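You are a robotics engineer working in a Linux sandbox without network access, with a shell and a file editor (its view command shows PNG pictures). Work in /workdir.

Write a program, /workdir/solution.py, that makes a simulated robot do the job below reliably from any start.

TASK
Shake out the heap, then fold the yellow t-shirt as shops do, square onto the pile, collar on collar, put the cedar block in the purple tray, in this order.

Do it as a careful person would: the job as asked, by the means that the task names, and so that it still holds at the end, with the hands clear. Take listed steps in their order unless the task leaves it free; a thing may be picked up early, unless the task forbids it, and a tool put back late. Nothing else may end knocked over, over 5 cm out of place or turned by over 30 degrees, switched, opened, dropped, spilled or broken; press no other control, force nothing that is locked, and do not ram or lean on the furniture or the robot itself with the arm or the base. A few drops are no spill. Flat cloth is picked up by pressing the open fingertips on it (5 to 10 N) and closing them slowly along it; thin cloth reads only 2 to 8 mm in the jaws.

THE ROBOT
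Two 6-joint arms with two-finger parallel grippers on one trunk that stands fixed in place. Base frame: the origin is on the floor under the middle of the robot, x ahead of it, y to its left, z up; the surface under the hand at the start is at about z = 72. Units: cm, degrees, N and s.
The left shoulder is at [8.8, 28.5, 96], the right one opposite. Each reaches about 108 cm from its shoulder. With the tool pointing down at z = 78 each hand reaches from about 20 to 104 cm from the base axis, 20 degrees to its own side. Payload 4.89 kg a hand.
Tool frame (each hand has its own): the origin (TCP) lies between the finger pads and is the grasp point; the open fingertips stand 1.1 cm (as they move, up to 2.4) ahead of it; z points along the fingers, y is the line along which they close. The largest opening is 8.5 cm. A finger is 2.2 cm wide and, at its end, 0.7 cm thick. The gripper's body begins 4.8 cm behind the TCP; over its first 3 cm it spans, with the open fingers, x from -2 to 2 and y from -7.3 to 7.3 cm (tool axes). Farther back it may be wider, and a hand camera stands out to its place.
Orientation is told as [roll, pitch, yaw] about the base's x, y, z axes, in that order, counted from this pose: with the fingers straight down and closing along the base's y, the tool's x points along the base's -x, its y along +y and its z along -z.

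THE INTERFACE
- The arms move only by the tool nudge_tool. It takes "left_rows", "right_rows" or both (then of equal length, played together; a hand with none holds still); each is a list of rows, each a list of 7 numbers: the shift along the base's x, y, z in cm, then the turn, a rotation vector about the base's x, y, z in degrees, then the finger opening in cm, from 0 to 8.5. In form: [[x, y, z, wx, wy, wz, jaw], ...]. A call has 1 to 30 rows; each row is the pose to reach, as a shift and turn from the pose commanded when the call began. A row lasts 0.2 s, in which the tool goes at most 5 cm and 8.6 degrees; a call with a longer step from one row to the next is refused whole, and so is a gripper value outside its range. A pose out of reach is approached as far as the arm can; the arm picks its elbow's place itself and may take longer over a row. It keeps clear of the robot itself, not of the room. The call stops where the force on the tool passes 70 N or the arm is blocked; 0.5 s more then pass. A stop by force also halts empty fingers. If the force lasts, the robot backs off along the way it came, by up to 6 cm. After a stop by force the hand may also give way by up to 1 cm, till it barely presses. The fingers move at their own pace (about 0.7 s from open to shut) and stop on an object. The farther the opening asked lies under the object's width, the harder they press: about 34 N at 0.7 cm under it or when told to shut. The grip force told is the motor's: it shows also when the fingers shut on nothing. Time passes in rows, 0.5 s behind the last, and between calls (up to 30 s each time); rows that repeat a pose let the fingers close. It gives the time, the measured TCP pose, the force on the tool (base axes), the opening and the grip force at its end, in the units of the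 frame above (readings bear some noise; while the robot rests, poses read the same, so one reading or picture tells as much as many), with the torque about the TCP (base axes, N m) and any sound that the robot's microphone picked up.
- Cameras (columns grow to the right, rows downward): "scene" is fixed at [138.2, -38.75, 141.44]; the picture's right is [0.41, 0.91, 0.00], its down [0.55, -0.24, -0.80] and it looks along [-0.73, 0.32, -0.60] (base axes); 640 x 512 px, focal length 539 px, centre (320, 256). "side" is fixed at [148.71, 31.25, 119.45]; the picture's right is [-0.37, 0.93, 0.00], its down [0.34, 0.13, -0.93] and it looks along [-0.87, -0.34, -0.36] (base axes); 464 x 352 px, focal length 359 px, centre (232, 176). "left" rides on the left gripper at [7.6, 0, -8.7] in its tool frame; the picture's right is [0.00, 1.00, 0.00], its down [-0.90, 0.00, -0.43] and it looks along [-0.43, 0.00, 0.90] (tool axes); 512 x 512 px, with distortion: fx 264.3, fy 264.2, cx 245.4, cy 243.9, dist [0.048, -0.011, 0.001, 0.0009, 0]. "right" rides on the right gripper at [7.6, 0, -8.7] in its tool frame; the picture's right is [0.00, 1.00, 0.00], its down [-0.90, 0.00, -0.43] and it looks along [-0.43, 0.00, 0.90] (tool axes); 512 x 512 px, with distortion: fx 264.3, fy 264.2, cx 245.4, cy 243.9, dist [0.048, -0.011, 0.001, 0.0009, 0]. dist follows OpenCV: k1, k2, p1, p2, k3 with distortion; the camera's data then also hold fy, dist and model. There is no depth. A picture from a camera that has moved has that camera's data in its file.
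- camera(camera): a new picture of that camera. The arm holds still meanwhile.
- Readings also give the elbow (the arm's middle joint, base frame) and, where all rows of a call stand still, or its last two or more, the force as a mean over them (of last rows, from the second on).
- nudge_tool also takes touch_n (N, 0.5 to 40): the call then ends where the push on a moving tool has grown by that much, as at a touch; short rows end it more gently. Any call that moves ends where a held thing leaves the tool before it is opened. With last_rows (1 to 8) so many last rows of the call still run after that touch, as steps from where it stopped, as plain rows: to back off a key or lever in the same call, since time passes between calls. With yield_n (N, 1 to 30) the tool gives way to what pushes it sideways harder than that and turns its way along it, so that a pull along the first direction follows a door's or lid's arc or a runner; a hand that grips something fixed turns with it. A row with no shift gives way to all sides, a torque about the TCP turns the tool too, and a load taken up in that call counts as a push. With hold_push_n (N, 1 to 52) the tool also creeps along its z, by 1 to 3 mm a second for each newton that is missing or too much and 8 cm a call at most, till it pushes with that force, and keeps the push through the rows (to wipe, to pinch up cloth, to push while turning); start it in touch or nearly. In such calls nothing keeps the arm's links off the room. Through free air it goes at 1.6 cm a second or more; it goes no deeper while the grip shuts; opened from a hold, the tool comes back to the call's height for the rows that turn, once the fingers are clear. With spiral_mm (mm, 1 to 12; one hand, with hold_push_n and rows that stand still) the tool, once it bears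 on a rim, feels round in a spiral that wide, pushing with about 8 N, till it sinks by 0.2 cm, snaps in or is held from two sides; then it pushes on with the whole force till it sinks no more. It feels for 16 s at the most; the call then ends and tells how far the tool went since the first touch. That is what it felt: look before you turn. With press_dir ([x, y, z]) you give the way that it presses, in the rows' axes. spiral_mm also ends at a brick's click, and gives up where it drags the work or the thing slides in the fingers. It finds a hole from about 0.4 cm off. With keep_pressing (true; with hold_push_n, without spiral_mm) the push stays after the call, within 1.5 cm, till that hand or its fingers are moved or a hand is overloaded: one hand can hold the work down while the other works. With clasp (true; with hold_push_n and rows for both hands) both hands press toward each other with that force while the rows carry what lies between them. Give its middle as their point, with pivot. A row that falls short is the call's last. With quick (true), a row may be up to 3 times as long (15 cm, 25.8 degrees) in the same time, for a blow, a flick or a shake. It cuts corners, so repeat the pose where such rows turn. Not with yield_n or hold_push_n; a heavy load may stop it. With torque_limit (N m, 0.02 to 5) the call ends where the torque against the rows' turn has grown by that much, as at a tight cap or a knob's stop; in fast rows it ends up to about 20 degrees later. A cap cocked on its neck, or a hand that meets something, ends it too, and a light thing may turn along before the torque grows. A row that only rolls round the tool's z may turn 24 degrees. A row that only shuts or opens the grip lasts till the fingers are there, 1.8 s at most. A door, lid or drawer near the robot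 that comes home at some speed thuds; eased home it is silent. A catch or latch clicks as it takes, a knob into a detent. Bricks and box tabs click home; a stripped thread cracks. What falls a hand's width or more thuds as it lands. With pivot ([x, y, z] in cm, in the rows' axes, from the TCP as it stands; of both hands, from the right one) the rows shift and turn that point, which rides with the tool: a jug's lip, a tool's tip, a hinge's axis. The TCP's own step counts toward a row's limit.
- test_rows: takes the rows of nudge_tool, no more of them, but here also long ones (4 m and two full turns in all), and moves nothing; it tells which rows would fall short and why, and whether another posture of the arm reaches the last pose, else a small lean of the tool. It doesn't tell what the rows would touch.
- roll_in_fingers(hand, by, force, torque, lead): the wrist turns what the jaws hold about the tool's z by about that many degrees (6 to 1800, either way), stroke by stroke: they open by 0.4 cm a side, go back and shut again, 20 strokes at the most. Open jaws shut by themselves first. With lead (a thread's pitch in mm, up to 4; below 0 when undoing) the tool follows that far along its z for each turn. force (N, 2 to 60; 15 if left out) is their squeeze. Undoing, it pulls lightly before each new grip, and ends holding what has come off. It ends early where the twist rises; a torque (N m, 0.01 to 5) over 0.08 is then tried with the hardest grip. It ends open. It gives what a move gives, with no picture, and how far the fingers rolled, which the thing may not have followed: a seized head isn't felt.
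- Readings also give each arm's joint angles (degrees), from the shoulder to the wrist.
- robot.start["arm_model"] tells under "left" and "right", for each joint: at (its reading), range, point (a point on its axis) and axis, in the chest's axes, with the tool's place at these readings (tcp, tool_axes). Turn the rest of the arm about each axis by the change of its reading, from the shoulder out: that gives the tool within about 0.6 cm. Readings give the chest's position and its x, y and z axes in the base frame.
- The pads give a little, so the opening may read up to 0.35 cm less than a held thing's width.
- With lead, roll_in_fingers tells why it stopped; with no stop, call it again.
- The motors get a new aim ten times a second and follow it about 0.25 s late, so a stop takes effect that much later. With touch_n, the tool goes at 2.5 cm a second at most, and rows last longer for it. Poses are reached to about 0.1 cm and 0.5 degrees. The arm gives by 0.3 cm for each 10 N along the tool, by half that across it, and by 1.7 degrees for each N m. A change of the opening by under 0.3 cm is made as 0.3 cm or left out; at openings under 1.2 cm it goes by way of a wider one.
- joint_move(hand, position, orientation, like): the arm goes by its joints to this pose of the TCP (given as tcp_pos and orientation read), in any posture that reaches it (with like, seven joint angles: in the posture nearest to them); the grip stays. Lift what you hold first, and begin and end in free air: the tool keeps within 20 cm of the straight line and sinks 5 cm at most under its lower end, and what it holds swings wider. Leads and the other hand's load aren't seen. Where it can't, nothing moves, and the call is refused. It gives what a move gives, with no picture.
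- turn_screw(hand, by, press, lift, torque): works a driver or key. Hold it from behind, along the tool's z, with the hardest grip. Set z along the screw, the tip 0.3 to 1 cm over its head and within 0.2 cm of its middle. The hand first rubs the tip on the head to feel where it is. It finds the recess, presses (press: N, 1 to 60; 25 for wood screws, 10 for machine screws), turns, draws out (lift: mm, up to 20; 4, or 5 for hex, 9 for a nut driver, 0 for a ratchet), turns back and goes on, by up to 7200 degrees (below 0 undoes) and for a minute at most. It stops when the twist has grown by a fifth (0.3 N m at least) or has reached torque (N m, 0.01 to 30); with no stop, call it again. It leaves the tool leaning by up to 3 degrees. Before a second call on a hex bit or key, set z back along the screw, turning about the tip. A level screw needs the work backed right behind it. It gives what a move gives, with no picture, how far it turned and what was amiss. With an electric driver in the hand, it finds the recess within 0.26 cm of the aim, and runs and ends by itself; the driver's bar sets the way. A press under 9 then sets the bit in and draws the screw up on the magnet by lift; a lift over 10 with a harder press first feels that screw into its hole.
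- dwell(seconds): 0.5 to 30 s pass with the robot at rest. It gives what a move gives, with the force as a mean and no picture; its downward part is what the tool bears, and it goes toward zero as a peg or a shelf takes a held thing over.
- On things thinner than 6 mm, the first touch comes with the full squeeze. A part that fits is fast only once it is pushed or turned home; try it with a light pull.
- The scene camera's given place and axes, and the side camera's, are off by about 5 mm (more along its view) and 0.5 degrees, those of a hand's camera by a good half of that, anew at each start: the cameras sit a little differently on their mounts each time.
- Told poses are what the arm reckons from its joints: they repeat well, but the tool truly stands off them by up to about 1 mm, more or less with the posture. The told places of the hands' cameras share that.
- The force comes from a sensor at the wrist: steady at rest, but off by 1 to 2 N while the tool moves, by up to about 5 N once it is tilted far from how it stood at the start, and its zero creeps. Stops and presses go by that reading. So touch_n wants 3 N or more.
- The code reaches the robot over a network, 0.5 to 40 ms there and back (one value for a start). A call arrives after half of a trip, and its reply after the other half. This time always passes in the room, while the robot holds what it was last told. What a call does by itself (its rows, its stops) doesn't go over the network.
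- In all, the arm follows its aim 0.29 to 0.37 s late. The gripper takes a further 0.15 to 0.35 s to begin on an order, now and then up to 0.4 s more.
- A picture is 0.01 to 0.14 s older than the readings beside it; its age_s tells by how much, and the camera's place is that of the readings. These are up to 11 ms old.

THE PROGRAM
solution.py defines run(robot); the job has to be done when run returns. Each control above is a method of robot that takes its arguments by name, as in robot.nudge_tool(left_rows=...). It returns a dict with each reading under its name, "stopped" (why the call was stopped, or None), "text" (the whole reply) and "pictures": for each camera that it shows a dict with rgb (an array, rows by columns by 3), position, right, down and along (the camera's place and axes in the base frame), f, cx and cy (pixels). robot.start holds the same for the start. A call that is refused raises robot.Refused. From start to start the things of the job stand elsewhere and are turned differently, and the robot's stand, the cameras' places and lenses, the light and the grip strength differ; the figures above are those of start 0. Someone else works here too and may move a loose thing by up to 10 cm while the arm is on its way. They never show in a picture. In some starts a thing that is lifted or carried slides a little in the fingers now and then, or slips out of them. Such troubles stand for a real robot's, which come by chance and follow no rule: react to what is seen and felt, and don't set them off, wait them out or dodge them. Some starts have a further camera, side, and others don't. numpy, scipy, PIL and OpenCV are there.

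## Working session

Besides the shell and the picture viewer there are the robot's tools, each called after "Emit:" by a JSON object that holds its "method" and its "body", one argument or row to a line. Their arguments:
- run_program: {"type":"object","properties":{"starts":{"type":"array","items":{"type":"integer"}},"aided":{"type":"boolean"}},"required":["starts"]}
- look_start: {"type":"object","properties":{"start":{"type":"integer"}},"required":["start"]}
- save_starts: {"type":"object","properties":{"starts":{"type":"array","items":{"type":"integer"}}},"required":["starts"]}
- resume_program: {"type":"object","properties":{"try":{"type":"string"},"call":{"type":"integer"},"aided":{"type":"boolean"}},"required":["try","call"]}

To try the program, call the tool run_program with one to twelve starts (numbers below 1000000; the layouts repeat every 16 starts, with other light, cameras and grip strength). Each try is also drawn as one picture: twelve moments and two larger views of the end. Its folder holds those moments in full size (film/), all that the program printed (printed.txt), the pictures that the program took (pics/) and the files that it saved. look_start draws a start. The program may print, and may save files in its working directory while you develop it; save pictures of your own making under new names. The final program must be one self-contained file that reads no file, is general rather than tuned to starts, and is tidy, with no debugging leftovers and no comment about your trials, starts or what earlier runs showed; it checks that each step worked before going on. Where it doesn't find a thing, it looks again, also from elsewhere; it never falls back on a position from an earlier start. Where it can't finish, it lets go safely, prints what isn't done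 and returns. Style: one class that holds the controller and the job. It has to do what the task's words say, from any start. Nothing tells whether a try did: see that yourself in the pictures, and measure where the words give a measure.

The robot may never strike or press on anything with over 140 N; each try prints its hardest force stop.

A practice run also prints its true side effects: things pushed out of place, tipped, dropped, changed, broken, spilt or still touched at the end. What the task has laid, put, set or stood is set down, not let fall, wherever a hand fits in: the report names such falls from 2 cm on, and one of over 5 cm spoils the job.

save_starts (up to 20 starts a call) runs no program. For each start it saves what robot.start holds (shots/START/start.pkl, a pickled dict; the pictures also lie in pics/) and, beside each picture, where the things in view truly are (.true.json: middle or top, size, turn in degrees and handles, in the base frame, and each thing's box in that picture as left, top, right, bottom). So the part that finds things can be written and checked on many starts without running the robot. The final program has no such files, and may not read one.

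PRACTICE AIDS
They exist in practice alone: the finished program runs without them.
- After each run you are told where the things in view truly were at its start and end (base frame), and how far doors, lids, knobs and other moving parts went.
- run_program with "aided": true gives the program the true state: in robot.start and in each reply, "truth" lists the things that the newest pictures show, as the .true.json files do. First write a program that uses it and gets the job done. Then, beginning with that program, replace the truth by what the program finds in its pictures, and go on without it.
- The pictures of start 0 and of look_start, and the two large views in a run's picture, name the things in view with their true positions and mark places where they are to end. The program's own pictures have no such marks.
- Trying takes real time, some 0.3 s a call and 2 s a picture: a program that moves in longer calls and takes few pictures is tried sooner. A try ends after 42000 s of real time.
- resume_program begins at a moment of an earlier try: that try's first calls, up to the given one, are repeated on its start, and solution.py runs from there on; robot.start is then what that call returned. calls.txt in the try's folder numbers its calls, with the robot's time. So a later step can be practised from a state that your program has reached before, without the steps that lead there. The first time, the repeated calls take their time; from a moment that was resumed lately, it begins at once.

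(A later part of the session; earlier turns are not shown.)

Emit:
{"method": "resume_program", "body": {
  "try": "030_start614",
  "call": 102
}}

```text
start 614: the program ran to its end; ended at 217 s after 4 calls; force stops 1, the hardest at 70 N; side effects: order cedar is still touched; picture: runs/031_start614/film.png
truly, at the start (base frame, cm): yellow t-shirt middle [71.9, 33.7, 75.2], its own corners (two of the hem, then the upper outer ends) [[71.4, 41.7, 72.1], [72.3, 34.4, 72.1], [62.1, 28.7, 72.1], [79.6, 39.3, 72.1]], the middle of its top edge [69.7, 25.3, 72.5], 20% lying open; cedar block middle [92.7, 31.5, 73.1], turned 62.0 degrees; purple tray top [94.3, -40.0, 72.6], turned 90.0 degrees; folded red t-shirt middle [77.2, -40.5, 75.7], turned 91.0 degrees; folded blue t-shirt middle [77.7, -39.9, 73.6], turned 89.0 degrees; yellow cleaning cloth middle [27.7, 67.8, 88.1], its own corners [[38.1, 75.7, 88.2], [18.4, 76.3, 88.1], [17.6, 60.5, 88.1], [37.3, 59.8, 88.1]], 100% lying open; order board middle [81.5, -40.0, 73.5], turned 90.0 degrees
truly, at the end (base frame, cm): yellow t-shirt middle [78.0, -40.6, 78.2], its own corners (two of the hem, then the upper outer ends) [[69.9, -47.5, 77.9], [70.9, -37.9, 77.5], [72.9, -35.2, 78.8], [74.4, -45.1, 78.4]], the middle of its top edge [66.3, -39.8, 76.9], 27% lying open; cedar block middle [89.3, 27.9, 73.1], turned 67.0 degrees; purple tray top [94.3, -40.0, 72.6], turned 90.0 degrees; coin slide leaflet middle [90.6, 28.3, 55.0], turned 90.0 degrees; brass thumb nut middle [97.8, -6.3, 54.8], turned 90.0 degrees
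clock: 216.5
left_tcp_pos: [86.7, 25.54, 76.3]
left_orientation: [0.4, -0.1, -22.0]
left_contact_force: [0.9, -0.4, 2.3]
left_wrist_torque: [0.02, 0.07, 0.0]
left_grip_width: 4.16
left_gripper_force: 0.1
left_joint angles: [2.3, 58.5, 0.0, 58.5, 117.2, 90.4, -19.7]
left_elbow: [42.2, 39.88, 118.2]
right_tcp_pos: [41.97, -41.96, 104.27]
right_orientation: [-0.6, -0.2, 0.0]
right_contact_force: [0.2, -0.1, -0.5]
right_wrist_torque: [0.03, 0.0, 0.01]
right_grip_width: 4.0
right_gripper_force: 0.0
right_joint angles: [-21.5, -21.0, 0.0, 121.7, 101.1, 90.4, -21.5]
right_elbow: [-7.9, -35.82, 135.71]
left joints allow a turn about the tool's z of: [150.0, -190.0]
chest position: [0.0, 0.01, 95.99]
chest axes: [[1.0, -0.0001, -0.0001], [0.0001, 1.0, -0.0002], [0.0001, 0.0002, 1.0]]
stops so far: 1, the hardest at 70 N
stopped in row 6 (left hand): the force on the tool passed its limit at 70 N (the readings are from after the stop); the commanded pose is now the measured one
```

```bash
cd /workdir; ls dev | head -100; cat dev/final.sh; cat dev/build.sh; cat dev/ed.py; wc -l dev/main.py
```

```text
base.py
br.sh
br6.sh
build.sh
core.py
crop.py
dev.py
e1.py
e10.py
e11.py
e12.py
e13.py
e14.py
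e15.py
e16.py
e17.py
e2.py
e3.py
e4.py
e40.py
e41.py
e42.py
e43.py
e44.py
e45.py
e46.py
e47.py
e48.py
e49.py
e5.py
e50.py
e51.py
e52.py
e53.py
e6.py
e7.py
e8.py
e9.py
ed.py
fin.py
final.sh
folds.pkl
hist.sh
judge.py
layouts.py
m0.png
m1.png
m2.png
m3.png
main.py
main_011.py
main_012.py
main_013.py
main_014.py
main_015.py
main_019.py
main_024.py
main_025.py
main_027.py
main_030.py
mock.py
o.png
r1.py
r2.py
r4.py
r5.py
r6.py
r7.py
r8.py
r9.py
res.sh
seq.sh
show.py
snaps.py
sum.sh
t1.py
t10.py
t11.py
t12.py
t13.py
t14.py
t15.py
t16.py
t17.py
t18.py
t19.py
t2.py
t20.py
t21.py
t22.py
t23.py
t24.py
t3.py
t30.py
t31.py
t32.py
t33.py
t34.py
t35.py
t36.py
cd /workdir; grep -v "# dev" dev/main.py > solution.py; python -m py_compile solution.py && rm -rf __pycache__; python -m pyflakes solution.py 2>/dev/null; grep -n "self\.\(note\|show\|odd\|snap\|peek\)(" solution.py; wc -l solution.py
cd /workdir; cat dev/main.py dev/dev.py dev/$1.py > solution.py; python -m py_compile solution.py && rm -rf __pycache__; python -m pyflakes solution.py 2>/dev/null
import re
class Ed:
    def __init__(s,f='main.py'): s.f=f; s.s=open(f).read()
    def rep(s,a,b,n=1):
        assert s.s.count(a)>=1,a
        assert n!=1 or s.s.count(a)==1,(a,s.s.count(a))
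        s.s=s.s.replace(a,b)
    def func(s,name,new):
        m=re.search(r'^    (@staticmethod\n    )?def %s\(.*?(?=^    (@staticmethod|def |# ----)|^\ndef |\Z)'%name,s.s,re.S|re.M)
        assert m,name
        s.s=s.s[:m.start()]+(new.strip('\n')+'\n\n' if new else '')+s.s[m.end():]
    def save(s): open(s.f,'w').write(s.s)
1243 dev/main.py
```

```bash
cd /workdir; sed -n 1,420p dev/main.py
```

```text
"""Shakes out a t-shirt, folds it as shops do, lays it on the pile and puts the block in the tray."""
import itertools

import cv2
import numpy as np
from scipy import ndimage, optimize
from scipy.spatial.transform import Rotation

HANDS = ("left", "right")
SIDE = {"left": 1.0, "right": -1.0}
OTHER = {"left": "right", "right": "left"}
BASE = {hand: np.array([6.0, 42.0 * SIDE[hand], 96.0]) for hand in HANDS}
TABLE = 72.0
AHEAD = np.array([1.0, 0.0])
UP = np.array([0.0, 0.0, 1.0])
TOOL_DOWN = np.diag([-1.0, 1.0, -1.0])

# A pose is a vector: the point between the fingertips, the yaw, the wrist's lean (x, y) and the opening.
TIP, XY, YAW, LEAN, JAW = slice(0, 3), slice(0, 2), 3, slice(4, 6), 6

# Pictures are redrawn on a level map of the room.
CELL = 0.25
CORNER = np.array([10.0, -95.0])
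GRID = CORNER + CELL * np.stack(np.meshgrid(np.arange(500), np.arange(780), indexing="ij"), -1)

# Half of the flat shirt's outline, as (along from the hem, across from the middle).
SHIRT = np.array([(0, 0), (0, 15.5), (25, 16), (25.2, 18), (29, 19.8), (34, 18.8), (37, 15), (38, 13),
                  (41.6, 6.5), (42.8, 5.2), (41.8, 2.5), (41.6, 0)])
FLAT = np.vstack([SHIRT, SHIRT[-2:0:-1] * (1, -1)])
LENGTH = SHIRT[:, 0].max()
HEM = 2 * SHIRT[1, 1]
PILE = 4.7
TRAY = (14.6, 7.2)
APPROACH = 12.0
ROUNDS = 13


def unit(v):
    v = np.asarray(v, float)
    return v / (np.linalg.norm(v, axis=-1, keepdims=True) + 1e-9)


def across(v):
    """The level vector turned a quarter to the left."""
    return np.array([-v[1], v[0]])


def heading(v):
    return float(np.degrees(np.arctan2(v[1], v[0])))


def direction(angle):
    return np.array([np.cos(np.radians(angle)), np.sin(np.radians(angle))])


def nearest(angle, to, period=360.0):
    """The angle, shifted by whole periods as near as can be to another."""
    return to + (angle - to + period / 2) % period - period / 2


def pose(xy, height, yaw=0.0, lean=(0.0, 0.0), jaw=0.0):
    return np.array([xy[0], xy[1], TABLE + height, yaw, lean[0], lean[1], jaw], float)


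def shifted(p, xy=(0.0, 0.0), up=0.0, jaw=None):
    p = p + [xy[0], xy[1], up, 0, 0, 0, 0]
    if jaw is not None:
        p[JAW] = jaw
    return p


def rotation(p):
    return Rotation.from_rotvec([-p[5], p[4], 0.0], degrees=True) * Rotation.from_rotvec(UP * p[YAW], degrees=True)


def backward(p):
    """The unit vector from the fingertips to the wrist."""
    tilt = np.radians(np.hypot(p[4], p[5]))
    return np.append(unit(p[LEAN]) * np.sin(tilt), np.cos(tilt))


def tcp(p):
    finger = np.sqrt(5.7 ** 2 - (max(p[JAW], 1.0) / 2 - 0.5) ** 2) - 3.2
    return p[TIP] + backward(p) * finger


def cells(points):
    """Map coordinates of level points, for sampling."""
    return np.moveaxis((np.asarray(points) - CORNER) / CELL, -1, 0)


def sample(image, points):
    return ndimage.map_coordinates(image, cells(points), order=1, mode="nearest")


def resampled(ring, step):
    """Evenly spaced points round a closed outline."""
    ring = np.vstack([ring, ring[:1]])
    run = np.append(0.0, np.cumsum(np.linalg.norm(np.diff(ring, axis=0), axis=1)))
    stops = np.linspace(0.0, run[-1], max(int(run[-1] / step), 8), endpoint=False)
    return np.stack([np.interp(stops, run, ring[:, k]) for k in (0, 1)], 1)


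def outline(mask):
    """The outline of a region, counter-clockwise, a point every 0.4 cm."""
    rings = cv2.findContours(mask.astype(np.uint8), cv2.RETR_EXTERNAL, cv2.CHAIN_APPROX_NONE)[0]
    ring = CORNER + CELL * max(rings, key=len)[:, 0, ::-1]
    if cv2.contourArea(ring.astype(np.float32), oriented=True) < 0:
        ring = ring[::-1]
    return resampled(ndimage.gaussian_filter1d(ring, 1.0, axis=0, mode="wrap"), 0.4)


def regions(mask, least, most=np.inf):
    """The connected regions with an area between two bounds (square cm), the largest first."""
    labels, _ = ndimage.label(mask)
    areas = np.bincount(labels.ravel())[1:] * CELL ** 2
    return [ndimage.binary_fill_holes(labels == k + 1) for k in np.argsort(-areas) if least <= areas[k] <= most]


def rectangle(mask):
    """A region's middle, its long axis, its length and its width."""
    box = cv2.boxPoints(cv2.minAreaRect(GRID[mask].astype(np.float32))).astype(float)
    short, long = sorted((box[1] - box[0], box[2] - box[1]), key=np.linalg.norm)
    return box.mean(0), unit(long), np.linalg.norm(long), np.linalg.norm(short)


def hull(mask):
    filled = np.zeros(mask.shape, np.uint8)
    cv2.fillConvexPoly(filled, cv2.convexHull(cv2.findNonZero(mask.astype(np.uint8))), 1)
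    return filled > 0


def depth_in(mask):
    """How far each cell lies inside a region (cm)."""
    return cv2.distanceTransform(mask.astype(np.uint8), cv2.DIST_L2, cv2.DIST_MASK_PRECISE) * CELL


def beyond(mask):
    """How far each cell lies outside a region (cm); below 0 inside it."""
    return depth_in(~mask) - depth_in(mask)


def placed(frame, points):
    """Points given as (along, across) in a frame (x, y, heading), on the table."""
    along = direction(frame[2])
    return frame[:2] + np.asarray(points, float) @ np.array([along, across(along)])


def local(frame, points):
    along = direction(frame[2])
    return (points - frame[:2]) @ np.array([along, across(along)]).T


class Setback(Exception):
    """A step did not work."""


class ShirtFolder:
    """The controller of both arms, and the job."""

    def __init__(self, robot):
        self.robot = robot
        self.state = robot.start
        self.aim = {hand: self.measured(hand, pose(AHEAD, 0, jaw=min(self.width(hand), 8.5))) for hand in HANDS}
        self.table = (np.abs(GRID[..., 0] - 68) < 18) & (np.abs(GRID[..., 1]) < 25)
        self.room = self.pile = self.size = self.tray = self.block = self.shirt = None
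        self.piled, self.results = False, 0

    # ---- the arms

    def width(self, hand):
        return self.state[hand + "_grip_width"]

    def force(self, hand):
        return np.array(self.state[hand + "_contact_force"], float)

    def measured(self, hand, like):
        """The hand's pose as it reads, with the opening of another pose and its yaw near that one's."""
        turn = Rotation.from_euler("xyz", self.state[hand + "_orientation"], degrees=True)
        axis = turn.apply(UP)
        p = pose(AHEAD, 0, lean=unit(axis[:2]) * np.degrees(np.arccos(min(axis[2], 1.0))), jaw=like[JAW])
        p[YAW] = nearest((rotation(p).inv() * turn).as_rotvec(degrees=True)[2], like[YAW])
        p[TIP] += self.state[hand + "_tcp_pos"] - tcp(p)
        return p

    @staticmethod
    def joints(hand, p):
        """The arm's wrist, the knuckle before it, its plane's normal and its span from the base."""
        tool = -backward(p)
        wrist = tcp(p) - 24.2 * tool
        flat = (wrist - BASE[hand])[:2]
        angle = heading(flat) + SIDE[hand] * np.degrees(np.arcsin(min(1.0, 13.4 / np.linalg.norm(flat))))
        left = np.append(across(direction(angle)), 0.0)
        knuckle = wrist - 10.0 * unit(np.cross(tool, left))
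        return wrist, knuckle, left, knuckle + 13.4 * SIDE[hand] * left - BASE[hand]

    def spare(self, hand, p):
        """How much reach the arm has left (cm)."""
        return 81.6 - np.linalg.norm(self.joints(hand, p)[3])

    def twist(self, hand, p):
        """The angle of the arm's last joint."""
        wrist, knuckle, left, _ = self.joints(hand, p)
        link, facing = unit(wrist - knuckle), rotation(p).apply([1.0, 0.0, 0.0])
        angle = np.degrees(np.arctan2(np.cross(link, facing) @ backward(p), link @ facing))
        return nearest(angle, p[YAW] - heading(left) + 90)

    def links(self, hand, p):
        """The arm as a chain of balls: their middles and radii."""
        wrist, knuckle, left, span = self.joints(hand, p)
        base, inward, link = BASE[hand], -SIDE[hand] * left, unit(wrist - knuckle)
        length = np.linalg.norm(span)
        along = np.clip((length ** 2 + 42.5 ** 2 - 39.2 ** 2) / (2 * length), -42.5, 42.5)
        elbow = base + unit(span) * along + np.cross(unit(span), left) * np.sqrt(42.5 ** 2 - along ** 2)
        lens_side, closing, tool = (rotation(p).as_matrix() @ TOOL_DOWN).T
        palm = tcp(p) - 7.5 * tool
        spread = closing * (1.5 + 0.42 * p[JAW])
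        lens = palm + 7.6 * lens_side - 2.5 * tool
        parts = [(base + 13.8 * inward, elbow + 13.8 * inward, 6.8), (elbow, base + span, 5.0),
                 (base + span, knuckle + inward, 5.0), (knuckle - link, wrist + link, 5.0),
                 (wrist - tool, palm - 3 * tool, 4.8), (palm - spread, palm + spread, 2.6),
                 (lens, lens - 2 * tool, 3.5), (palm, p[TIP] - 1.5 * tool, 1.5 + 0.4 * p[JAW])]
        steps = np.linspace(0, 1, 12)[:, None]
        return np.vstack([a + steps * (b - a) for a, b, _ in parts]), np.repeat([r for *_, r in parts], len(steps))

    def gap(self, poses):
        """The least gap between the two arms (cm)."""
        (p, r), (q, s) = (self.links(hand, poses[hand]) for hand in HANDS)
        return float((np.linalg.norm(p[:, None] - q[None], axis=2) - r[:, None] - s[None]).min())

    def margin(self, ways):
        """How well the arms can follow their ways together; below 0 they can't."""
        worst = np.inf
        for left, right in zip(ways["left"], ways["right"]):
            poses = {"left": left, "right": right}
            worst = min(worst, self.gap(poses))
            for hand, p in poses.items():
                worst = min(worst, 20 * self.spare(hand, p), (168 - abs(self.twist(hand, p))) / 2)
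        return worst

    def reaching(self, hand, p, toward=None, reserve=0.6):
        """The pose, leant toward the arm's base no more than it needs to keep some reach in reserve."""
        if self.spare(hand, p) >= reserve:
            return p
        toward = unit(BASE[hand][:2] - p[XY]) if toward is None else toward
        leant = p.copy()
        leant[LEAN] = min(68.0, 70.0 + (p[2] - BASE[hand][2]) / 2) * toward
        low, high = 0.0, 1.0
        for _ in range(7):
            share = (low + high) / 2
            low, high = (low, share) if self.spare(hand, p + share * (leant - p)) >= reserve else (share, high)
        return p + high * (leant - p)

    def play(self, paths, **options):
        """Plays one pose a row, and tells whether the hands got to the end."""
        count = max(len(path) for path in paths.values())
        for first in range(0, count, 30):
            rows, ends = {}, {}
            for hand, path in paths.items():
                part = (path + [path[-1]] * (count - len(path)))[first:first + 30]
                origin, undo = tcp(self.aim[hand]), rotation(self.aim[hand]).inv()
                rows[hand + "_rows"] = [np.r_[tcp(p) - origin, (rotation(p) * undo).as_rotvec(degrees=True),
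                                              np.clip(p[JAW], 0.0, 8.5)].tolist() for p in part]
                ends[hand] = part[-1]
            self.state = self.robot.nudge_tool(**rows, **options)
            self.odd()  # dev
            found = {hand: self.measured(hand, end) for hand, end in ends.items()}
            arrived = not self.state["stopped"] and all(
                np.linalg.norm(found[hand][TIP] - end[TIP]) < 1.8 and np.abs(found[hand] - end)[3:6].max() < 7
                for hand, end in ends.items())
            self.aim.update(ends if arrived else found)
            if not arrived:
                return False
        return True

    def rows(self, ways, step=4.8, turn=8.3):
        """Cuts the hands' ways (poses or lists of poses, passed together) into rows."""
        ways = {hand: way if isinstance(way, list) else [way] for hand, way in ways.items()}
        paths = {hand: [self.aim[hand]] for hand in ways}
        for k in range(max(len(way) for way in ways.values())):
            legs = {hand: (paths[hand][-1], way[min(k, len(way) - 1)]) for hand, way in ways.items()}
            for count in itertools.count(1):
                if all(self.short(a, b, count, step, turn) for a, b in legs.values()):
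                    break
            for hand, (a, b) in legs.items():
                paths[hand] += list(np.linspace(a, b, count + 1)[1:])
        return {hand: path[1:] for hand, path in paths.items()}

    @staticmethod
    def short(a, b, count, step, turn):
        """Whether so many rows from one pose to another each keep within a shift and a turn."""
        if np.linalg.norm((b - a)[TIP]) > count * step:
            return False
        poses = np.linspace(a, b, count + 1)
        return all(np.linalg.norm(tcp(q) - tcp(p)) <= step
                   and np.degrees((rotation(q) * rotation(p).inv()).magnitude()) <= turn
                   for p, q in zip(poses, poses[1:]))

    def move(self, ways, step=4.8, turn=8.3):
        """Takes the hands along their ways, leaning them where their reach needs it."""
        paths = {hand: [p if self.spare(hand, p) > 0.2 else self.reaching(hand, p) for p in path]
                 for hand, path in self.rows(ways, step, turn).items()}
        for _ in range(4):
            if self.play(self.rows(paths, 4.95, 8.55)):
                return
            if self.state["stopped"]:
                break
            apart = sum(np.linalg.norm(np.array(path)[:, TIP] - self.aim[hand][TIP], axis=1)
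                        for hand, path in paths.items())
            paths = {hand: path[min(np.argmin(apart) + 2, len(path) - 1):] for hand, path in paths.items()}
        raise Setback("an arm was held up: %s" % (self.state["stopped"] or "out of reach"))

    @staticmethod
    def rest(hand):
        return pose((42.0, 42.0 * SIDE[hand]), 30.0, jaw=4.0)

    def travel(self, goals, height=16.0):
        """Takes the hands to their goals over the things on the table and clear of each other."""
        goals = {**self.aim, **goals}

        def raised(poses):
            return {hand: self.reaching(hand, shifted(p, up=max(0.0, TABLE + height - p[2])))
                    for hand, p in poses.items()}

        start, end = raised(self.aim), raised(goals)
        rest = {hand: self.rest(hand) for hand in HANDS}
        detours = [[]] + [[{**start, hand: end[hand]}] for hand in HANDS]
        detours += [[{**start, hand: rest[hand]}, {**end, hand: rest[hand]}] for hand in HANDS]
        detours += [[{**start, first: rest[first]}, rest, {**rest, last: end[last]}]
                    for first in HANDS for last in HANDS]
        choices = []
        for detour in detours:
            stops = [start, *detour, end]
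            ways = {hand: [self.reaching(hand, p) for a, b in zip(stops, stops[1:])
                           for p in np.linspace(a[hand], b[hand], 6)[1:]] for hand in HANDS}
            choices.append((min(self.gap(dict(zip(HANDS, pair))) for pair in zip(*ways.values())), stops))
            if choices[-1][0] >= min(1.0, self.gap(start) - 0.1, self.gap(end) - 0.1):
                break
        stops = [self.aim, *max(choices, key=lambda choice: choice[0])[1], goals]
        stops = [b for a, b in zip(stops, stops[1:]) if any(np.abs(a[h] - b[h]).max() > 0.05 for h in HANDS)]
        if stops:
            self.move({hand: [stop[hand] for stop in stops] for hand in HANDS})

    # ---- the eyes

    @staticmethod
    def redrawn(picture, height):
        """A picture's colours on the map at some height, and how much each cell's view is worth."""
        rays = np.dstack([GRID, np.full(GRID.shape[:2], TABLE + height)]) - picture["position"]
        axes = np.array([picture["right"], picture["down"], picture["along"]])
        x, y, depth = np.moveaxis((rays @ axes.T).astype(np.float32), -1, 0)
        x, y = (np.clip(c / np.maximum(depth, 1e-3), -1.5, 1.5) for c in (x, y))
        k1, k2, p1, p2, k3 = picture.get("dist", np.zeros(5))
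        r2 = x * x + y * y
        gain = 1 + r2 * (k1 + r2 * (k2 + r2 * k3))
        u = (x * gain + 2 * p1 * x * y + p2 * (r2 + 2 * x * x)) * picture["f"] + picture["cx"]
        v = (y * gain + p1 * (r2 + 2 * y * y) + 2 * p2 * x * y) * picture.get("fy", picture["f"]) + picture["cy"]
        past_fingers = (y < 0.1) | ((np.abs(x) < 0.26) & (y < 0.5))
        seen = (depth > 1) & (u > 1) & (u < picture["rgb"].shape[1] - 2) & (v > 1) & past_fingers
        rgb = cv2.remap(picture["rgb"], u.astype(np.float32), v.astype(np.float32), cv2.INTER_LINEAR)
        return rgb.astype(np.float32) + 4, seen * (2500 / (np.maximum(depth, 1) ** 2 * (1 + r2))) ** 3

    def tints(self, pictures, height):
        """Redness, blueness and lightness against the table's, as logarithms, from several pictures."""
        total, weights = 0.0, 1e-9
        for picture in pictures:
            rgb, weight = self.redrawn(picture, height)
            tones = rgb[self.table & (weight > 0)][::7]
            if len(tones):
                hues = np.log(tones[:, ::2] / tones[:, 1:2])
                odd = np.abs(hues - np.median(hues, axis=0)).max(1)
                tones = tones[odd <= odd.min() + 0.15]
                total = total + rgb / np.median(tones, axis=0) * weight[..., None]
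                weights = weights + weight
        if np.ndim(weights) == 0:
            raise Setback("the table is not in view")
        rgb = np.log(cv2.GaussianBlur((total + 1e-9) / weights[..., None], (0, 0), 0.7))
        return rgb[..., 0] - rgb[..., 1], rgb[..., 2] - rgb[..., 1], np.where(weights > 1e-8, rgb[..., 1], np.nan)

    def coloured(self, pictures, height):
        """Where the table shows yellow, red or purple, and where it is seen at all."""
        red, blue, light = self.tints(pictures, height)
        inside = depth_in(self.table) > 2.0
        masks = {"yellow": (blue < -0.33) & (red < 0.2 - 0.35 * blue) & (depth_in(~self.table) < 4.0),
                 "red": (red > 0.2) & (red > 0.15 - 0.45 * blue) & (blue < 0.3) & inside,
                 "purple": (blue > 0.35) & (red > 0.0) & inside}
        return {"seen": ~np.isnan(light), **{name: ndimage.binary_opening(mask) for name, mask in masks.items()}}

    def pictures(self, hands=HANDS):
        return [self.robot.camera(camera=hand)["pictures"][hand] for hand in hands]

    def viewpoint(self, hand, spot, distance):
        """A pose from which the hand's camera looks down on a spot, as steeply as the arm can."""
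        home = unit(BASE[hand][:2] - spot)
        for lean in range(0, 50, 5):
            p = pose(spot - 0.04 * distance * AHEAD + home * (distance - 10) * np.sin(np.radians(lean)),
                     (distance - 10) * np.cos(np.radians(lean)), lean=home * lean, jaw=8.5)
            if self.spare(hand, p) > 0.6:
                break
        return p

    def look(self, spot, distance=52.0):
        """Pictures of a spot from both hands, side by side over it."""
        spot = np.clip(spot, (45.0, -25.0), (78.0, 25.0))
        self.travel({hand: self.viewpoint(hand, spot + (0.0, 14.0 * SIDE[hand]), distance) for hand in HANDS})
        return self.pictures()

    def look_closely(self, hand, spot, distance):
        """A picture of a spot from one hand, with the other at rest."""
        self.travel({hand: self.viewpoint(hand, spot, distance), OTHER[hand]: self.rest(OTHER[hand])})
        return self.pictures([hand])

    def survey(self):
        """Finds the table and the things on it, from further places if the first don't show them."""
        pictures, missing = [], ["pile"]
        for x, y, lean in ((48, 26, 0), (48, 26, -30), (42, 42, 10), (68, 40, -25)):
            self.travel({hand: pose((x, y * SIDE[hand]), 54.0, lean=(lean, 0), jaw=8.5) for hand in HANDS})
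            pictures += self.pictures()
            if len(pictures) >= 4 and (self.pile is not None or self.find_table(pictures)):
                missing = self.chart(pictures)
```

```bash
cd /workdir; sed -n 420,840p dev/main.py
```

```text
                missing = self.chart(pictures)
            if not missing:
                return
        if missing[0] in ("pile", "shirt"):
            raise Setback("the %s is not to be seen" % missing[0])

    def find_table(self, pictures):
        """Takes the table's top as the rectangle round the largest plain area."""
        red, blue, light = self.tints(pictures, 0.0)
        light = np.nan_to_num(light, nan=-9.0)
        rough = ndimage.uniform_filter(np.abs(light - ndimage.uniform_filter(light, 7)), 7)
        plain = (np.abs(red) < 0.07) & (np.abs(blue) < 0.11) & (np.abs(light) < 0.7) & (rough < 0.03)
        for core in regions(depth_in(plain) > 5.0, 500.0):
            middle, axis, length, width = rectangle(depth_in(~core) < 5.5)
            self.table = (np.abs(local(np.append(middle, heading(axis)), GRID)) < (length / 2, width / 2)).all(2)
            return True
        return False

    def chart(self, pictures):
        """Notes where the things are and what room is free. Names the things that don't show."""
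        masks = self.coloured(pictures, 1.5)
        shirts, piles, trays = regions(masks["yellow"], 120.0), regions(masks["red"], 150.0), self.trays(masks)
        if piles and (self.pile is None or piles[0].sum() * CELL ** 2 > 350.0):
            self.pile = np.append(GRID[piles[0]].mean(0), 0.0 if self.pile is None else self.pile[2])
            self.room = self.table & (depth_in(~hull(piles[0] | trays[0] if trays else piles[0])) > 4.5)
        if self.pile is None:
            return ["pile"]
        blocks = self.blocks(masks)
        self.shirt = next(iter(shirts), self.shirt)
        self.tray = next((GRID[tray].mean(0) for tray in trays), self.tray)
        self.block = next((GRID[block].mean(0) for block in blocks), self.block)
        return [name for name, found in (("shirt", shirts), ("tray", trays), ("block", blocks)) if not found]

    @staticmethod
    def trays(masks):
        """The solid purple regions, joined across what lies in them."""
        solid = ndimage.binary_opening(ndimage.binary_fill_holes(masks["purple"]), np.ones((7, 7)))
        return regions(solid | (depth_in(depth_in(~solid) < 4.0) > 4.0), 25.0)

    def blocks(self, masks):
        return [mask for mask in regions(masks["red"], 6.0, 50.0)
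                if rectangle(mask)[2] < 9.0 and rectangle(mask)[3] > 1.8
                and np.abs(local(self.pile, GRID[mask].mean(0))).max() > 14.0]

    def free_spot(self, size, wanted):
        """The middle of a free rectangle of the table, as near as can be to a wanted spot."""
        window = np.round(np.array(size) / CELL).astype(int)
        taken = ~self.room | (self.block is not None and np.linalg.norm(GRID - self.block, axis=2) < 3.5)
        blocked = ndimage.uniform_filter(taken.astype(np.float32), window) * size[0] * size[1]
        cost = np.linalg.norm((GRID - wanted) * (1.5, 1.0), axis=2) + 0.7 * blocked
        return GRID[np.unravel_index(np.argmin(cost), cost.shape)]

    def measure_pile(self):
        """Takes the pile's middle and the heading of its collar from close above."""
        hand = "left" if self.pile[1] > 0 else "right"
        for distance in (42.0, 52.0):
            masks = self.coloured(self.look_closely(hand, self.pile[:2], distance), 3.5)
            for top in regions(masks["red"], 150.0)[:1]:
                middle, _, length, width = rectangle(top)
                self.pile[:2] = middle
                if masks["seen"][depth_in(~top) < 1.0].all():
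                    self.size = np.array([length, width]) + 0.7
                    axis = self.side_axis(top)
                    along = (GRID[top] - middle) @ axis
                    notched = np.sum(along > along.max() - 1.5) < np.sum(along < along.min() + 1.5)
                    self.pile[2] = heading(axis if notched else -axis)
                    self.note('pile', self.pile, self.size)  # dev
                    return
        raise Setback("the pile is not to be seen")

    @staticmethod
    def side_axis(mask):
        """The direction of the line midway between an oblong region's long sides."""
        middle, axis, length, _ = rectangle(mask)
        points = local(np.append(middle, heading(axis)), GRID[mask])
        inner = points[np.abs(points[:, 0]) < length / 2 - 3.5]
        return direction(heading(axis) + np.degrees(np.arctan(np.polyfit(inner[:, 0], inner[:, 1], 1)[0])))

    def see_shirt(self, spot, height=0.4):
        """Takes the shirt's region from above a spot, going after it if it isn't all in view."""
        for attempt in range(4):
            pictures = self.look(spot, 52.0 + 4 * attempt)
            masks = self.coloured(pictures, height)
            found = regions(masks["yellow"], 120.0)
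            self.block = next((GRID[block].mean(0) for block in self.blocks(masks)), self.block)
            if found:
                self.shirt = found[0]
                if masks["seen"][depth_in(~self.shirt) < 1.0].all():
                    break
            else:
                self.survey()
            spot = GRID[self.shirt].mean(0)
        self.snap(pictures, height)  # dev
        return pictures

    def fit(self, model, frame):
        """The frame in which an outline fits the shirt best, with little regard to the sleeves."""
        model = resampled(model, 0.8)
        outside = beyond(self.shirt)
        weight = np.where((model[:, 0] > 24.0) & (np.abs(model[:, 1]) > 12.0), 0.1, 1.0)
        return optimize.least_squares(lambda f: weight * sample(outside, placed(f, model)), frame, loss="cauchy",
                                      f_scale=0.5, x_scale=(1, 1, 3), max_nfev=30).x

    def through_collar(self, frame):
        """The frame, turned about the middle of the hem until it points at the middle of the collar."""
        neck = np.array([point for point in resampled(FLAT, 0.3) if point[0] > 38.0 and abs(point[1]) < 6.6])
        shifts = np.array(list(itertools.product(np.linspace(-1.8, 1.8, 37), repeat=2)))
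        errors = np.abs(sample(beyond(self.shirt), placed(frame, neck + shifts[:, None]))).mean(1)
        return frame + (0.0, 0.0, np.degrees(shifts[np.argmin(errors), 1] / LENGTH))

    def hem(self):
        """The frame of the shirt, if a straight hem with square corners shows."""
        ring = outline(self.shirt)
        before, after = unit(ring - np.roll(ring, 8, 0)), unit(np.roll(ring, -8, 0) - ring)
        bend = np.degrees(np.arctan2(before[:, 0] * after[:, 1] - before[:, 1] * after[:, 0], (before * after).sum(1)))
        corners = np.flatnonzero((bend > 35) & (bend == ndimage.maximum_filter1d(bend, 17, mode="wrap")))
        outside = beyond(self.shirt)
        found = []
        for i, j in itertools.permutations(corners, 2):
            edge = ring[j] - ring[i]
            if abs(np.linalg.norm(edge) - HEM) < 4.0 and (j - i) % len(ring) * 0.4 < HEM + 7.0:
                frame = np.append((ring[i] + ring[j]) / 2, heading(across(edge)))
                half = np.linalg.norm(edge) / 2
                model = [(0, w) for w in np.linspace(-half, half, 15)]
                model += [(s, side * half) for s in np.arange(2, 17, 2) for side in (1, -1)]
                found.append((np.abs(sample(outside, placed(frame, model))).mean(), frame, ring[[i, j]]))
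        self.note('hems', [(round(e, 2), f) for e, f, c in found])  # dev
        error, frame, ends = min(found, key=lambda item: item[0], default=(np.inf, None, None))
        return (frame, ends) if error < 1.6 else (None, None)

    def shows_front(self, pictures, frame, height):
        """Whether the front's deep neckline shows in the middle under the collar."""
        window = np.dstack(np.meshgrid(np.arange(LENGTH - 11, LENGTH, 0.1), np.arange(-8, 8, 0.1), indexing="ij"))
        angles = np.radians(np.linspace(-60, 60, 25))
        arcs = np.array([(11 - top - deep * np.cos(angles), 8 + shift + half * np.sin(angles))
                         for top in np.arange(-0.4, 2.7, 0.2) for deep in (4.6, 5.1, 5.6)
                         for half in (4.5, 5.0, 5.5, 6.0) for shift in np.arange(-2.0, 2.1, 0.4)])
        scores = []
        for picture in pictures:
            light = sample(np.log(self.redrawn(picture, height)[0][..., :2].sum(2)), placed(frame, window))
            groove = ndimage.gaussian_filter(light, 7.0) - ndimage.gaussian_filter(light, 1.5)
            depths = ndimage.map_coordinates(groove, 10 * arcs.swapaxes(0, 1), order=1)
            scores.append(np.percentile(depths, 35, axis=1).max())
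        self.note('front', np.array(scores) * 1000)  # dev
        return np.mean(scores) > 0.023

    # ---- handling cloth

    def pinching(self, hand, spot, out, thick=0.2, jaw=4.0, normal=None, reserve=0.6):
        """The pose with one fingertip on the cloth at a spot and the other outside its edge, and the way out.

        Where the reach is short, the hand leans along the edge, or its jaws swing a little, rather toward a normal.
        """
        choices = []
        for swing in (0, 22, -22, 45, -45):
            way = direction(heading(out) + swing)
            aside = across(way) * (1.0 if across(way) @ (BASE[hand][:2] - spot) > 0 else -1.0)
            p = pose(spot + way * jaw / 2, thick / 2, nearest(heading(way) - 90, -60 * SIDE[hand], 180.0),
                     way * np.degrees(0.6 * thick / jaw), jaw)
            p = self.reaching(hand, p, aside, reserve)
            lean = p[LEAN] @ aside
            cost = lean + 0.5 * abs(swing) - (0.0 if normal is None else 16.0 * way @ normal)
            choices.append((cost, shifted(p, up=1.1 * np.sin(np.radians(lean))), way))
        return min(choices, key=lambda choice: choice[0])[1:]

    def pinch(self, grips, press=7.0):
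        """Presses the open fingertips down and sweeps the outer one in. Tells whether all hands hold cloth."""
        self.travel({hand: shifted(p, up=2.0) for hand, (p, _) in grips.items()}, APPROACH)
        free = {hand: self.force(hand)[2] for hand in grips}
        goals = {hand: shifted(p, up=-0.15) for hand, (p, _) in grips.items()}
        for _ in range(6):
            self.move({hand: [p, p] for hand, p in goals.items()}, step=1.2)
            lack = {hand: press - (self.force(hand)[2] - free[hand]) for hand in grips}
            self.show('down')  # dev
            goals = {hand: shifted(p, up=-0.35 if lack[hand] > press - 1 else -lack[hand] / 33.0)
                     for hand, p in goals.items()}
            if all(-12.0 < lack[hand] < press - 2.0 for hand in grips):
                break
        paths = {}
        for hand, p in goals.items():
            out = grips[hand][1]
            openings = np.r_[np.linspace(p[JAW], 0.0, int(p[JAW] / 0.8) + 1), 0.0, 0.0, 0.0]
            closed = np.minimum(p[JAW] - np.r_[p[JAW], openings[:-1]], p[JAW] - 0.5)
            paths[hand] = [shifted(p, across(out) * 0.15 * (1 - k % 2) - out * closed[k] / 2, jaw=opening)
                           for k, opening in enumerate(openings)]
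        self.play(paths)
        self.show('pinched')  # dev
        return self.holding(grips)

    def holding(self, hands):
        return all(self.width(hand) > 0.1 for hand in hands)

    def release(self, hands=HANDS, jaw=3.0):
        """Opens the fingers where they are, draws them out of the cloth and straightens the hands."""
        ways = {}
        for hand in hands:
            p, back = shifted(self.aim[hand], jaw=max(jaw, self.aim[hand][JAW])), backward(self.aim[hand])
            clear = shifted(p, back[:2] * 3.0, 8.0)
            clear[LEAN] /= 2
            way = [shifted(p, up=0.2 * k) for k in range(1, 5)]
            way += [shifted(p, back[:2] * 2.0, 0.8 + back[2] * 2.0), clear]
            ways[hand] = [self.reaching(hand, p) for p in way]
        self.move(ways)

    def corner_grip(self, hand, tip, thick=0.3, normal=None):
        """The pinch of the shirt's corner at a tip of its outline."""
        near = GRID[self.shirt]
        inward = unit(near[np.linalg.norm(near - tip, axis=1) < 6.0].mean(0) - tip)
        return self.pinching(hand, tip + inward * 3.0, -inward, thick, normal=normal)

    def far_ends(self):
        """The two points of the shirt's outline that lie farthest apart."""
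        ring = outline(self.shirt)
        apart = np.linalg.norm(ring[:, None] - ring[None], axis=2)
        return ring[list(np.unravel_index(np.argmax(apart), apart.shape))]

    def trailing_ends(self, drawn):
        """The two corners that hung lowest when the shirt was laid by drawing it in some direction."""
        ring = outline(self.shirt)
        ends = np.array([ring[np.argmax(ring @ (side * across(drawn) - drawn))] for side in (0.8, -0.8)])
        if np.linalg.norm(ends[0] - ends[1]) < 18.0:
            sides = ring[[np.argmax(ring @ across(drawn)), np.argmin(ring @ across(drawn))]]
            ends[1] = sides[np.argmax(np.linalg.norm(sides - ends[0], axis=1))]
        return ends

    def sleeve_ends(self, frame):
        """The upper corners of the two cuffs."""
        ring = outline(self.shirt)
        return np.array([ring[np.argmax(local(frame, ring) @ (0.6, side))] for side in (1, -1)])

    def see_heap(self, hand, height):
        """Takes the shirt's region from close above with one hand."""
        pictures = self.look_closely(hand, GRID[self.shirt].mean(0), 44.0)
        self.shirt = next(iter(regions(self.coloured(pictures, height)["yellow"], 120.0)), self.shirt)
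        self.snap(pictures, height)  # dev

    def fetch(self, middle):
        """Draws the heap by one end to where both hands reach it."""
        hand = "left" if GRID[self.shirt].mean(0)[1] > middle[1] else "right"
        self.see_heap(hand, 0.8)
        spot = GRID[self.shirt].mean(0)
        tip = min(self.far_ends(), key=lambda end: SIDE[hand] * end[1])
        grip, out = self.corner_grip(hand, tip, 0.6)
        yaw = grip[YAW] + nearest(heading(middle - tip) - heading(tip - spot), 0.0)
        yaw = np.clip(yaw, -60 * SIDE[hand] - 80, -60 * SIDE[hand] + 80)
        end = middle - (0.0, 16.0 * SIDE[hand])
        if self.pinch({hand: (grip, out)}):
            way = [shifted(grip, up=5.0, jaw=0.0), pose(end, 4.0, yaw), pose(end, 1.0, yaw)]
            self.move({hand: [self.reaching(hand, p) for p in way]}, step=4.0)
        self.release([hand], 4.0)

    def lift_off(self, middle):
        """Lifts the shirt off the pile by its top layer, and lays it down where both hands reach it."""
        hand = "left" if self.pile[1] > 0 else "right"
        self.see_heap(hand, PILE)
        spot = GRID[np.unravel_index(np.argmax(depth_in(self.shirt)), self.shirt.shape)]
        grip, out = self.pinching(hand, spot, across(AHEAD) * SIDE[hand], 0.0, 5.0)
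        self.travel({hand: shifted(grip, up=14.0)})
        if self.pinch({hand: (shifted(grip, up=self.lower(hand, grip)), out)}, 5.0):
            first, last = (middle + (0.0, side * SIDE[hand]) for side in (10.0, -14.0))
            stops = ((spot, 48.0), (first, 48.0), (first, 26.0), (last, 1.0))
            self.move({hand: [self.reaching(hand, pose(*stop, grip[YAW])) for stop in stops]}, step=3.0)
        self.release([hand], 4.0)

    def turned(self, hand, grip, normal, spot, height, turn=0.0, over=0.0, lean=35.0, tilt=(0.0, 0.0)):
        """The pose in which a grip follows its edge, turned level by an angle and turned over by a share."""
        slant = nearest(heading(grip[1]) - heading(normal), 0.0)
        edge = direction(heading(normal) + turn)
        outward = direction(slant) * (np.cos(np.pi * over), 1.0) @ np.array([edge, across(edge)])
        return self.reaching(hand, pose(spot, height, grip[0][YAW] + turn - 2 * slant * over,
                                        lean * min(1.0, 2 * over) * outward + tilt))

    def easiest(self, grips, ways):
        """Of the two ways round that each hand can pinch, those that leave most room: the margin, grips and ways."""
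        ways = {hand: [self.reaching(hand, shifted(p, up=APPROACH)), p, shifted(p, -out * p[JAW] / 2, jaw=0.0),
                       *ways[hand]] for hand, (p, out) in grips.items()}
        turns = {}
        for hand in HANDS:
            twists = np.array([self.twist(hand, p) for p in ways[hand]])
            turns[hand] = sorted((0, 180, -180), key=lambda turn: np.abs(twists + turn).max())[:2]
        choices = []
        for pair in itertools.product(*turns.values()):
            whole = {hand: [p + np.eye(7)[YAW] * turn for p in ways[hand]] for hand, turn in zip(HANDS, pair)}
            choices.append((self.margin(whole), {hand: (whole[hand][1], grips[hand][1]) for hand in HANDS},
                            {hand: whole[hand][3:] for hand in HANDS}))
            if choices[-1][0] > 3.0:
                break
        return max(choices, key=lambda choice: choice[0])

    def held_way(self, grips, normal, stops, half):
        """The hands' poses while they hold an edge: each stop is its middle, height, turn and share turned over.

        The higher and the closer they are, the more the arms stay bent, which keeps each elbow above the other hand.
        """
        start, way = heading(grips["left"][0][XY] - grips["right"][0][XY]), []
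        for middle, height, turn, over in stops:
            poses = {hand: self.turned(hand, grips[hand], normal, middle + SIDE[hand] * half * direction(start + turn),
                                       height, turn, over) for hand in HANDS}
            choices = [{hand: self.reaching(hand, p, reserve=0.6 + height * share) for hand, p in poses.items()}
                       for share in (1 / 12, 1 / 6)]
            way.append(max(choices, key=lambda choice: min(self.gap(choice), 2.0)))
        return {hand: [poses[hand] for poses in way] for hand in HANDS}

    def lay_out(self, ends, normal, options, length):
        """Lifts the shirt by two corners, pulls it taut, shakes it and lays it down by drawing it along.

        The normal points out of the edge between the corners, if they have one. Each option is (its merit, the
        middle of the place, the direction to draw in, whether to turn the shirt over). Gives the place
        and the direction, or None for that if the shirt didn't stay in both hands.
        """
        plans = []
        for pair, bias in itertools.product((ends, ends[::-1]), [None] if normal is None else [normal, -normal]):
            grips = {hand: self.corner_grip(hand, end, normal=bias) for hand, end in zip(HANDS, pair)}
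            edge = grips["left"][0][XY] - grips["right"][0][XY]
            for (merit, middle, drawn, flip), side in itertools.product(options, (1, -1)):
                line = side * across(drawn)
                turn = nearest(heading(line) - heading(edge), 0.0)
                if line[1] < -0.5 or edge[1] < -15.0 or abs(turn) > 125:
                    continue
                if normal is not None and flip != (direction(heading(normal) + turn) @ drawn < 0):
                    continue
                first, last = middle - drawn * (length / 2 + 1.0), middle + drawn * (length / 2 - 2.0)
                here = ends.mean(0)
                stops = [(here, 8.0, 0.0, 0.2), (here, 24.0, 0.0, 0.4), ((here + middle) / 2, 47.0, turn / 3, 0.5),
                         ((middle + first) / 2, 47.0, turn, 0.5), (first, length + 2.0, turn, 0.5)]
                stops += [(first + f * (last - first), (1 - f) * (length - 4.0) + 1.2, turn, 0.5 + f * f / 2)
                          for f in np.linspace(0.1, 1.0, 5)]
                stops = [(*stop[:3], stop[3] * flip) for stop in stops]
                ways = self.held_way(grips, drawn if normal is None else normal, stops[1:], HEM / 2 + 0.5 * flip)
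                margin, chosen, _ = self.easiest(grips, ways)
                plans.append((3.0 * min(margin, 2.2) + merit - abs(turn) / 100, chosen, stops, middle, drawn))
        self.note('plans', np.array([p[0] for p in plans]))  # dev
        _, grips, stops, middle, drawn = max(plans, key=lambda plan: plan[0])
        normal, widest = (drawn, 22.0) if normal is None else (normal, HEM / 2 + 0.5)
        if not self.pinch(grips):
            self.release()
            return GRID[self.shirt].mean(0), None
        half = np.linalg.norm(self.aim["left"][XY] - self.aim["right"][XY]) / 2
        self.move(self.held_way(grips, normal, stops[:4], np.clip(half, 10.5, widest) - 0.5))
        self.show('lifted')  # dev
        if self.holding(HANDS):
            half = self.stretch(widest) - 0.3
            self.shake(drawn)
        self.peek()  # dev
        kept = self.holding(HANDS)
        self.move(self.held_way(grips, normal, stops[4:], np.clip(half, 10.0, widest)), step=4.0)
        self.show('laid')  # dev
        self.release()
        return middle, drawn if kept else None

    def stretch(self, most):
        """Moves the hands apart until the cloth is taut or half their distance is at its most. Gives that half."""
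        line = self.aim["left"][XY] - self.aim["right"][XY]
        room = np.clip(most - np.linalg.norm(line) / 2, 0.5, 8.0)
        ways = {hand: [self.reaching(hand, shifted(self.aim[hand], SIDE[hand] * unit(line) * room * f), reserve=4.0)
                       for f in (0.25, 0.5, 0.75, 1.0)] for hand in HANDS}
        self.play(self.rows(ways, step=0.5), touch_n=3.5)
        self.show('taut')  # dev
        return np.linalg.norm(self.aim["left"][XY] - self.aim["right"][XY]) / 2

    def shake(self, way):
        """Flaps the hanging shirt to and fro, then lets it come to rest."""
        line = unit(self.aim["left"][XY] - self.aim["right"][XY])
        beats = [(4, -5), (4, -5), (-4, 0), (-4, 0), (4, -6), (-3, 0), (3, -6), (-3, 0), (0, -6), (0, 0)] + [(0, 0)] * 4
        self.play({hand: [self.reaching(hand, shifted(self.aim[hand], way * out * 0.8 - SIDE[hand] * line * 0.5, up))
                          for out, up in beats] for hand in HANDS}, quick=True)

    def turn_over(self, takes, normal, height, spread=0.0):
        """Folds an edge over in an arc, along which the hands spread. Each take is (spot, thickness, goal).

        Tells whether both hands got hold of the cloth; if not, it stays where it was.
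        """
        plans = []
        for pair, reserve in itertools.product((takes, takes[::-1]), (0.6, 5.5)):
            grips, ways = {}, {}
            for hand, (spot, thick, goal), other in zip(HANDS, pair, pair[::-1]):
                grips[hand], ways[hand] = self.pinching(hand, spot, normal, thick, reserve=reserve), []
                arc, apart = 0.3 * np.linalg.norm(goal - spot), spread * unit(spot - other[0])
                for f in np.linspace(0.125, 1.0, 8):
                    gone, bow = (1 - np.cos(np.pi * f)) / 2, np.sin(np.pi * f)
                    p = self.turned(hand, grips[hand], normal, spot + (goal - spot) * gone + apart * bow,
                                    0.3 + f * (height - 0.3) + arc * bow, over=f)
                    ways[hand].append(self.reaching(hand, p, reserve=reserve))
            margin, grips, ways = self.easiest(grips, ways)
            leaning = sum(np.linalg.norm(grips[hand][0][LEAN]) for hand in HANDS)
            plans.append((min(margin, 3.0) - leaning / 10, grips, ways))
        self.note('plans', np.array([p[0] for p in plans]))  # dev
        _, grips, ways = max(plans, key=lambda plan: plan[0])
        held = self.pinch(grips)
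        if held:
            self.move(ways, step=3.0)
            self.show('folded')  # dev
            self.peek()  # dev
        self.release(jaw=2.5)
        return held

    # ---- the job

    def on_pile(self):
        """Whether some of the shirt was last seen over the pile."""
        return np.any(np.all(np.abs(local(self.pile, GRID[self.shirt])) < self.size / 2 - 1.0, axis=1))

    def lies_flat(self, frame):
        """The shirt's fitted frame, how far its outline is from a flat shirt's, and how much length it lacks (cm)."""
        frame = self.fit(FLAT, frame)
        ring = local(frame, outline(self.shirt))
        body = ring[(ring[:, 0] < 20.0) | (np.abs(ring[:, 1]) < 11.0)]
        astray = max(abs(cv2.pointPolygonTest(FLAT.astype(np.float32), tuple(p), True)) for p in body.tolist())
        tucked = sample(depth_in(~self.shirt), placed(frame, resampled(FLAT, 0.5))).max()
        lack = LENGTH - ring[:, 0].max() + np.median(ring[ring[:, 0] < ring[:, 0].min() + 6.0, 0])
        self.note('flat', frame, astray, tucked, lack)  # dev
        return frame, max(astray, 0.85 * tucked, lack), lack

    def shake_out(self):
        """Gets the shirt flat and face down, its hem the way that the pile's collar points. Gives its frame.

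        A heap is first hung up by two ends. Once the hem shows, the shirt is hung up by that and laid crosswise,
        which may turn it over, and then lengthwise with the same face up, which leaves the shoulders smooth.
        A sleeve that stays tucked in is freed by hanging the shirt up by its cuffs.
        """
        wanted, turns = AHEAD * np.sign(direction(self.pile[2])[0]), itertools.cycle((0, 90, 0, -90))
```

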